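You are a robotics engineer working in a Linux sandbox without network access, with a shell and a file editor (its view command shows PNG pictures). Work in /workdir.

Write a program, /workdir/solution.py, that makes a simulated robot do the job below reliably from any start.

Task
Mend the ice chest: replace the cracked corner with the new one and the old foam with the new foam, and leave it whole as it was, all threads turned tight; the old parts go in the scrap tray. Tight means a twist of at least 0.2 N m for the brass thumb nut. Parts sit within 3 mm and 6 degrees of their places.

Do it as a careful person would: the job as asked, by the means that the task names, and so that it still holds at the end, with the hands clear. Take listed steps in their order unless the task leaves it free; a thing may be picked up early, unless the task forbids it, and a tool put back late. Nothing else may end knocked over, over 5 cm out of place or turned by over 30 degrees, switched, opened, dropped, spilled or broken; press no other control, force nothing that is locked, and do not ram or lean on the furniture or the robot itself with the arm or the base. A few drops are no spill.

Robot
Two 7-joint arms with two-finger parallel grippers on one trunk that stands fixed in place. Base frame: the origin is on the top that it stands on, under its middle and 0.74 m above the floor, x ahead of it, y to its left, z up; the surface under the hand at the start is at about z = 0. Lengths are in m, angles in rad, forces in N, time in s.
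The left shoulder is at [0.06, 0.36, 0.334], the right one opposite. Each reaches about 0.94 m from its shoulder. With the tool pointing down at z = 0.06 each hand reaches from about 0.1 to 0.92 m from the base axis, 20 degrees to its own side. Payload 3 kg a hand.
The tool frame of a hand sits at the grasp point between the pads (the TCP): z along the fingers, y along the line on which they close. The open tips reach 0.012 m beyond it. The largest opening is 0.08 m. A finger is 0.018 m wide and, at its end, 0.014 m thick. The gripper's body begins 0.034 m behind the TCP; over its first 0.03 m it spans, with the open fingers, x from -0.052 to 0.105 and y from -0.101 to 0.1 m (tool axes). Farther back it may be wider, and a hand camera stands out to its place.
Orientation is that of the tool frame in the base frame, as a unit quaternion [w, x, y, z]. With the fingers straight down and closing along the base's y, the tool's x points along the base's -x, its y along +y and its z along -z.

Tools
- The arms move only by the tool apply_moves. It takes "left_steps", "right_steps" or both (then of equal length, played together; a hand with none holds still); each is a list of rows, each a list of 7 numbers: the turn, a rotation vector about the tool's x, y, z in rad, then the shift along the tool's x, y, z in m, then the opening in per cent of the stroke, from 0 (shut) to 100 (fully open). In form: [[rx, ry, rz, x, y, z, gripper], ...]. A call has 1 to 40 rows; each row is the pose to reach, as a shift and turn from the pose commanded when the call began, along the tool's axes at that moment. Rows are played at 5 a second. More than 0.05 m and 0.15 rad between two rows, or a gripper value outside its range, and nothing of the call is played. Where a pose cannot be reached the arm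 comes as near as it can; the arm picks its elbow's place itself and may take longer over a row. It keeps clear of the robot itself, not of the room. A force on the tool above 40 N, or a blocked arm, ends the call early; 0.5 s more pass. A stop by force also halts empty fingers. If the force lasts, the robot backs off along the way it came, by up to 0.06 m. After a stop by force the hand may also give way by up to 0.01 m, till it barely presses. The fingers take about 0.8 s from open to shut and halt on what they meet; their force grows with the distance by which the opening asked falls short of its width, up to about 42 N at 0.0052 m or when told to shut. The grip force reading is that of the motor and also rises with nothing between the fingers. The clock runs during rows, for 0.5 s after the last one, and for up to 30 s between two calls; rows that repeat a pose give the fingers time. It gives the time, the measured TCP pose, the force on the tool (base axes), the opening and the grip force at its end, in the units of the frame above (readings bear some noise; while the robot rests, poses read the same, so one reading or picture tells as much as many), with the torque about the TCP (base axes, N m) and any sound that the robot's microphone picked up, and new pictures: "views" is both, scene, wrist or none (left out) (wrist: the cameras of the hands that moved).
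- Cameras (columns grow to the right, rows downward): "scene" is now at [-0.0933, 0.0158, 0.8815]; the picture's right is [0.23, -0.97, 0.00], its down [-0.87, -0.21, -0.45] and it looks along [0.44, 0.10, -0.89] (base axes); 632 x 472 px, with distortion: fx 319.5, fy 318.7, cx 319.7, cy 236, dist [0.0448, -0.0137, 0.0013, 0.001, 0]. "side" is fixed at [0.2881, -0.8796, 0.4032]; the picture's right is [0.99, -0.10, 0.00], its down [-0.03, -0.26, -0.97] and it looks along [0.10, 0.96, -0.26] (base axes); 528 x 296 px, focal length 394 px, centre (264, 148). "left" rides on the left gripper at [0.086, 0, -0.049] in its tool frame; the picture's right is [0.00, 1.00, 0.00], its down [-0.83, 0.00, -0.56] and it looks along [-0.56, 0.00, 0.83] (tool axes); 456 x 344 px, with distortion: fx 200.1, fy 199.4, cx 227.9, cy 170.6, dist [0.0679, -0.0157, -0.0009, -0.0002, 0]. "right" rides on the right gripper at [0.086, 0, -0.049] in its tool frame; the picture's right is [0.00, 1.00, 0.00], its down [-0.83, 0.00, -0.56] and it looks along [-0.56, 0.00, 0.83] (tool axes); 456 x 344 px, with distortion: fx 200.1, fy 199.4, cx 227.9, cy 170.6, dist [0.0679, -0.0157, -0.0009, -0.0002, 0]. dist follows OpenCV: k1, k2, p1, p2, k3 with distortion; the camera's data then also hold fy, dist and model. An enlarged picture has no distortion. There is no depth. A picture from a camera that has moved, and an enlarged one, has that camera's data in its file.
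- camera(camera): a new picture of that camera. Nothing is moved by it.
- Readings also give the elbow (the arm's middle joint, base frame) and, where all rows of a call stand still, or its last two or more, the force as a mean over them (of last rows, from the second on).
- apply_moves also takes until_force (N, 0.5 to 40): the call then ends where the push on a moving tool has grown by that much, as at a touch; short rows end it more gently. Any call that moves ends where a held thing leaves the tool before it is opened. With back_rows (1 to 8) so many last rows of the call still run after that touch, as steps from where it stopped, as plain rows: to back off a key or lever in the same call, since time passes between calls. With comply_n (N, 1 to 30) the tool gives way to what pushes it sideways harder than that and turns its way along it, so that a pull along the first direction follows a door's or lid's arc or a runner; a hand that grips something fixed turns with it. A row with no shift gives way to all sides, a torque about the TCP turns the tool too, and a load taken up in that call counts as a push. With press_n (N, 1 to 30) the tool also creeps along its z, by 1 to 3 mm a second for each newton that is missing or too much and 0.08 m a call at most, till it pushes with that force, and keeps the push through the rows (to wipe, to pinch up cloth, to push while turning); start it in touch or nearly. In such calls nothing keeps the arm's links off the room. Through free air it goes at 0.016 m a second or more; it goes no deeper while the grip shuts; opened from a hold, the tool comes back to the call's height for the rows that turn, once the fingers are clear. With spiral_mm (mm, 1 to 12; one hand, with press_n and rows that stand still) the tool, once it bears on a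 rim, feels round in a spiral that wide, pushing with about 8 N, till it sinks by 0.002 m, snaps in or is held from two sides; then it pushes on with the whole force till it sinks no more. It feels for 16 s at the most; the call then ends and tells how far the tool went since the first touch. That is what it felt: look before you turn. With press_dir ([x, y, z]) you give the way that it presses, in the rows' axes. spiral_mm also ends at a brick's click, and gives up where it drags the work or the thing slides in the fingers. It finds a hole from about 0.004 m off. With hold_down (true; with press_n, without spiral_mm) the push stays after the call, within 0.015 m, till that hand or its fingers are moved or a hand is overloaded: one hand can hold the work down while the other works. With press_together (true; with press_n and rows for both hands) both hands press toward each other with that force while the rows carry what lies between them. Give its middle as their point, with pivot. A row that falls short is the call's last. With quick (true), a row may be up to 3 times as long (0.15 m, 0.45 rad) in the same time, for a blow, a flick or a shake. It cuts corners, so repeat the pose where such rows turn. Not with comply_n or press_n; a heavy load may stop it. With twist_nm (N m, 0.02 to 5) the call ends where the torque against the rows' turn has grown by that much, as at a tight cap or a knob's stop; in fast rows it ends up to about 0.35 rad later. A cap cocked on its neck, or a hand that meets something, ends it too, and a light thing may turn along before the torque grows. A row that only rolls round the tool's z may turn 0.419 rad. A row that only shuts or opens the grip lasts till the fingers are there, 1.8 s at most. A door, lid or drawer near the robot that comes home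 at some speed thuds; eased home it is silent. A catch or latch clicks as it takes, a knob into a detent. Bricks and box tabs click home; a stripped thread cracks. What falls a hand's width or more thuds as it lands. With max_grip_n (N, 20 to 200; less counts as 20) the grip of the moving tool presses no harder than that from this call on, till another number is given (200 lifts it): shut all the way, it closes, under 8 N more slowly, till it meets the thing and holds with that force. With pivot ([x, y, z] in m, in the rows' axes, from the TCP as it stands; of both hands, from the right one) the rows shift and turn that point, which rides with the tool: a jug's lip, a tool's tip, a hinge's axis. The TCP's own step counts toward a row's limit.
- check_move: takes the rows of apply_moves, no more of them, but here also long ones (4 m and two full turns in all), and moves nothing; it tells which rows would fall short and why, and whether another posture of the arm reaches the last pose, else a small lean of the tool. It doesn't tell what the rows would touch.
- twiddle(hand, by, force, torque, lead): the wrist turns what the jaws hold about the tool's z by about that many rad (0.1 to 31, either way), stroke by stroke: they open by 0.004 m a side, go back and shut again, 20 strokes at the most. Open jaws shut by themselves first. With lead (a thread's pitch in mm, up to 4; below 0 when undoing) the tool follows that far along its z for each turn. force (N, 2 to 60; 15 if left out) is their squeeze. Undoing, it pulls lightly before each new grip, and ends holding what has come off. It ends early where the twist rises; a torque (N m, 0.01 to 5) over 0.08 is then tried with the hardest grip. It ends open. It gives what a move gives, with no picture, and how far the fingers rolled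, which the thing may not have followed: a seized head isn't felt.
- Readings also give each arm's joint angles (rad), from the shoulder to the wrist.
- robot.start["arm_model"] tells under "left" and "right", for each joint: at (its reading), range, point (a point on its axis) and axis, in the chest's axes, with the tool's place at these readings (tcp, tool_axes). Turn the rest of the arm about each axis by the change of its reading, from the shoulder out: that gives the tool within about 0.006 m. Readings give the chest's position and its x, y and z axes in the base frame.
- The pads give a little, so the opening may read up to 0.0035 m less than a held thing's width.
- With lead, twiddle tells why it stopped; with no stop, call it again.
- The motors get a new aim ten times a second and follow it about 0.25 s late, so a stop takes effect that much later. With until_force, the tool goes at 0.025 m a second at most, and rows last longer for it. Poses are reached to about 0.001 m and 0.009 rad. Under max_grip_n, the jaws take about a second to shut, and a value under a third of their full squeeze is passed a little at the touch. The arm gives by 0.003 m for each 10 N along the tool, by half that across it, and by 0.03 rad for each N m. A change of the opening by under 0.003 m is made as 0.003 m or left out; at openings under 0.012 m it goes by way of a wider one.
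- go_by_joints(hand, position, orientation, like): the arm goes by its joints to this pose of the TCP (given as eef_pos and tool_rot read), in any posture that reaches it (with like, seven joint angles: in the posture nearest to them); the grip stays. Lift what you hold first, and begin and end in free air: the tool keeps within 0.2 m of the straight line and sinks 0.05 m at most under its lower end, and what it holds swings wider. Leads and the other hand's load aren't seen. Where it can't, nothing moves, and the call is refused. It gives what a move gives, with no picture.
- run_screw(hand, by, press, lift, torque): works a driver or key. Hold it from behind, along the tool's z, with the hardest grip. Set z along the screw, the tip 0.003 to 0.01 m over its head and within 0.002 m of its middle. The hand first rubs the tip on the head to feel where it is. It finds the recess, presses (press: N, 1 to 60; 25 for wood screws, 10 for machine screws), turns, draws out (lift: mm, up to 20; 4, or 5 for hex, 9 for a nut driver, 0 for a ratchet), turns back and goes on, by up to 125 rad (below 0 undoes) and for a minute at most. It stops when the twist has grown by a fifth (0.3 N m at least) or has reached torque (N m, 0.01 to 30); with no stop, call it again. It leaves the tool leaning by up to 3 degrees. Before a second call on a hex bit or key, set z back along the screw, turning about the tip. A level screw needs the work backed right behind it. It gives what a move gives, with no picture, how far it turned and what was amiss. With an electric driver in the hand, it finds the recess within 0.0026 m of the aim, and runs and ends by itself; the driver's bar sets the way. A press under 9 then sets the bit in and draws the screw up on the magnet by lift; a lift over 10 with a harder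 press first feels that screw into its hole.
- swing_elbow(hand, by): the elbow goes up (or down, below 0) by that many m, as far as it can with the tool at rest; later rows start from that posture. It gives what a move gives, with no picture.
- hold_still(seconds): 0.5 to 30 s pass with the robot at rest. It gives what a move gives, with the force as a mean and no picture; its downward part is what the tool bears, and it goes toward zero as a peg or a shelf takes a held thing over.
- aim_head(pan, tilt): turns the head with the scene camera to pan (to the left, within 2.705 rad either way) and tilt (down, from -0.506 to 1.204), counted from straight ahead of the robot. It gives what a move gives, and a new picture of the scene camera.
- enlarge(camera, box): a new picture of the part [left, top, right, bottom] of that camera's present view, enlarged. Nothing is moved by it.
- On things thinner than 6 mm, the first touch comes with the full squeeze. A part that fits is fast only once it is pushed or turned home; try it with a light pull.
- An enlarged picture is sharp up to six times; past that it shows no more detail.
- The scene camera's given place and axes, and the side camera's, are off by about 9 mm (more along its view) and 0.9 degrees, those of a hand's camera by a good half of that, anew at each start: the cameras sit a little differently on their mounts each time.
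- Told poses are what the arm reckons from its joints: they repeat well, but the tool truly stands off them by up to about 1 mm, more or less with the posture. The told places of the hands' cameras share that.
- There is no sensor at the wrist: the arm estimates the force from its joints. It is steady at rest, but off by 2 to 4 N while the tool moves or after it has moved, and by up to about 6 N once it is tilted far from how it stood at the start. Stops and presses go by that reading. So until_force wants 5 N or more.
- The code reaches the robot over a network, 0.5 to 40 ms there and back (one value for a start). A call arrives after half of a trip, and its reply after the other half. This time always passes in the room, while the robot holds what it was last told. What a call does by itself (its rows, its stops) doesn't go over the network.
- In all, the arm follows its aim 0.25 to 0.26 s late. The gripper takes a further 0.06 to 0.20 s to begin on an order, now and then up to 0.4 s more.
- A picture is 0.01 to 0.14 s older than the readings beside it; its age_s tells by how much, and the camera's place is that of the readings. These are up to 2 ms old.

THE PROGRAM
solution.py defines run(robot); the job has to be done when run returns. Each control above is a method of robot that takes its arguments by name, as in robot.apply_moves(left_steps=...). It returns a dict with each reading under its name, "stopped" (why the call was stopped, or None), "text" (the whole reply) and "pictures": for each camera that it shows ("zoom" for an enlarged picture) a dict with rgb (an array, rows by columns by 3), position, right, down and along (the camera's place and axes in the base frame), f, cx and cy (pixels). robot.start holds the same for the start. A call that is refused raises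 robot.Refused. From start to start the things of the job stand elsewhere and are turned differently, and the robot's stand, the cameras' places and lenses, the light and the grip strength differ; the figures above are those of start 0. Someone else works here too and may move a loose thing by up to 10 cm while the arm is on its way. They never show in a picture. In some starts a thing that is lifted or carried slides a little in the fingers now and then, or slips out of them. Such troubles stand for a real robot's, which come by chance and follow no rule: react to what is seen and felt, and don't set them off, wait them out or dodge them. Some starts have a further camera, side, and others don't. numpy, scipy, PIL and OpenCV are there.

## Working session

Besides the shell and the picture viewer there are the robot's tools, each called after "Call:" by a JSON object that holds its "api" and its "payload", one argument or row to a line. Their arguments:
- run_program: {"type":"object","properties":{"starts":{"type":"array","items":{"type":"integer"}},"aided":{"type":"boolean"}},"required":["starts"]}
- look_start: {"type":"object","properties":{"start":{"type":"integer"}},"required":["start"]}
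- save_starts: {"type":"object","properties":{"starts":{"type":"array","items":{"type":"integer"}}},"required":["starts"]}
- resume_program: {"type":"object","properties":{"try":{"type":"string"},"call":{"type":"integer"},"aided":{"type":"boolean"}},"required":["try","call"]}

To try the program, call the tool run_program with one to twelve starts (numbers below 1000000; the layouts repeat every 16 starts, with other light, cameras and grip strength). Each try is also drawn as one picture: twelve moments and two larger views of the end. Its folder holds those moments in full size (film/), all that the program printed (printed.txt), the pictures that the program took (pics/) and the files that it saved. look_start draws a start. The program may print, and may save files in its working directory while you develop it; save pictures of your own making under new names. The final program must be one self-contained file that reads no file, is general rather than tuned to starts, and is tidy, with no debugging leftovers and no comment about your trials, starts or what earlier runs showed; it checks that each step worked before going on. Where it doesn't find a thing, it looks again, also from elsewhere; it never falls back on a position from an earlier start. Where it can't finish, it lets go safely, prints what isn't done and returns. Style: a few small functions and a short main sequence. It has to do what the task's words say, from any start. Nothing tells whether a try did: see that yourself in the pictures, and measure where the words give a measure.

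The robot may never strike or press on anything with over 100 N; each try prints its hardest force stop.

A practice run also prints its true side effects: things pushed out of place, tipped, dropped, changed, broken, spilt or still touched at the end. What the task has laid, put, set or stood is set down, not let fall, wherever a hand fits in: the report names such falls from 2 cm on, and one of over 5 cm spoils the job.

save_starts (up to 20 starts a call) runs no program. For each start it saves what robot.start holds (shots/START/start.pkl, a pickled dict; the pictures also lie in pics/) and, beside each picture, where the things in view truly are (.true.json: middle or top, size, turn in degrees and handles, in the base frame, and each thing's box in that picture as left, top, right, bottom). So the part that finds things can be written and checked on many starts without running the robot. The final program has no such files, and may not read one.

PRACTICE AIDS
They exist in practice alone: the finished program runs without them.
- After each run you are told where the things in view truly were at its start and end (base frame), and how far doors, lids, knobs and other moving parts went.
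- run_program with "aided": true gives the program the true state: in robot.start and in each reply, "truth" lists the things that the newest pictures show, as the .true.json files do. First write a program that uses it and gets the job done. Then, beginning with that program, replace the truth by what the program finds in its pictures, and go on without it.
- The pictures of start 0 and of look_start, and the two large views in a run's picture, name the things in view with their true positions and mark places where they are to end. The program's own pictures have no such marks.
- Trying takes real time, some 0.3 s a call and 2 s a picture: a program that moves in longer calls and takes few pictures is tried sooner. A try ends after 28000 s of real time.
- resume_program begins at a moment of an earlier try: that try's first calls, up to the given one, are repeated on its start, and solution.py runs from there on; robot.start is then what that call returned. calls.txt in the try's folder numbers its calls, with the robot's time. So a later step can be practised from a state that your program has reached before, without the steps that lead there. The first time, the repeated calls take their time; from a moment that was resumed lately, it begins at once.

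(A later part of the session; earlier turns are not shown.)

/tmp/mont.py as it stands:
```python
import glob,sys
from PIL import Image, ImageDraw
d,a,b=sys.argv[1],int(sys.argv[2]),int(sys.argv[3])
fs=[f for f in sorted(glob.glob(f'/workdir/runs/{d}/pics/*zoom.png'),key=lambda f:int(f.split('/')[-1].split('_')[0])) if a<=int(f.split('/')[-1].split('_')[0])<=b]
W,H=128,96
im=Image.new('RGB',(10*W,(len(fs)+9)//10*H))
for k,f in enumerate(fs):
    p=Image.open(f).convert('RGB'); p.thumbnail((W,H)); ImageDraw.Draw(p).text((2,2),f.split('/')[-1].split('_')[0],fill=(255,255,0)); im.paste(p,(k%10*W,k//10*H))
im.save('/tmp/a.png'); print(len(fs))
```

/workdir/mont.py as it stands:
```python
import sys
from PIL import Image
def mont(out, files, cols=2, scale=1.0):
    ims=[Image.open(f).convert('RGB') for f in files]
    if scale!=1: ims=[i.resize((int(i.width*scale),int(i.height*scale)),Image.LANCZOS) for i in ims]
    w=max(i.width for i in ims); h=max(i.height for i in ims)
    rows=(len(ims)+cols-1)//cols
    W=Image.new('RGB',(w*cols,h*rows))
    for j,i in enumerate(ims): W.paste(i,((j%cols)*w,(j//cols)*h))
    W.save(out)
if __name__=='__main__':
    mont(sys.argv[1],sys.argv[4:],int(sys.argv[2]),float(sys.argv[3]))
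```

View /tmp/a.png

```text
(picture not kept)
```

```bash
cd /workdir/runs; python /tmp/mont.py 030_start4002 70 600; cp /tmp/a.png /tmp/b.png; grep twiddle 030_start4002/calls.txt | awk '{printf "%s@%s ",$1,$2}'
```

```text
104
72@212.0 75@286.3 78@330.1 96@417.4 99@491.9 102@535.7 297@967.1 310@1049.7 323@1135.8 336@1179.7 364@1274.0 377@1354.1 390@1392.5 
```

View /tmp/b.png

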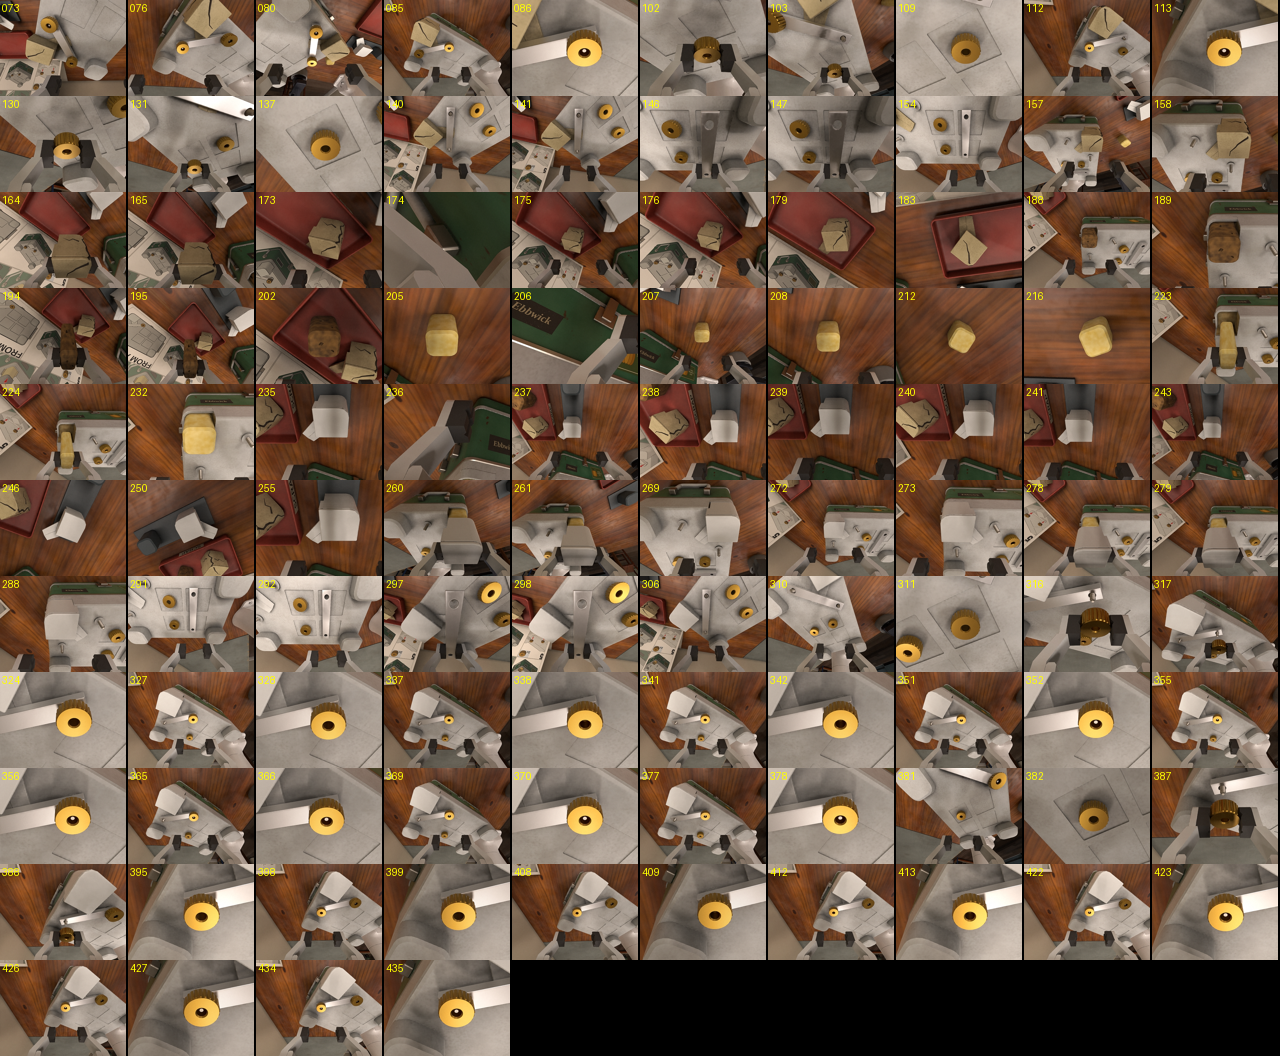

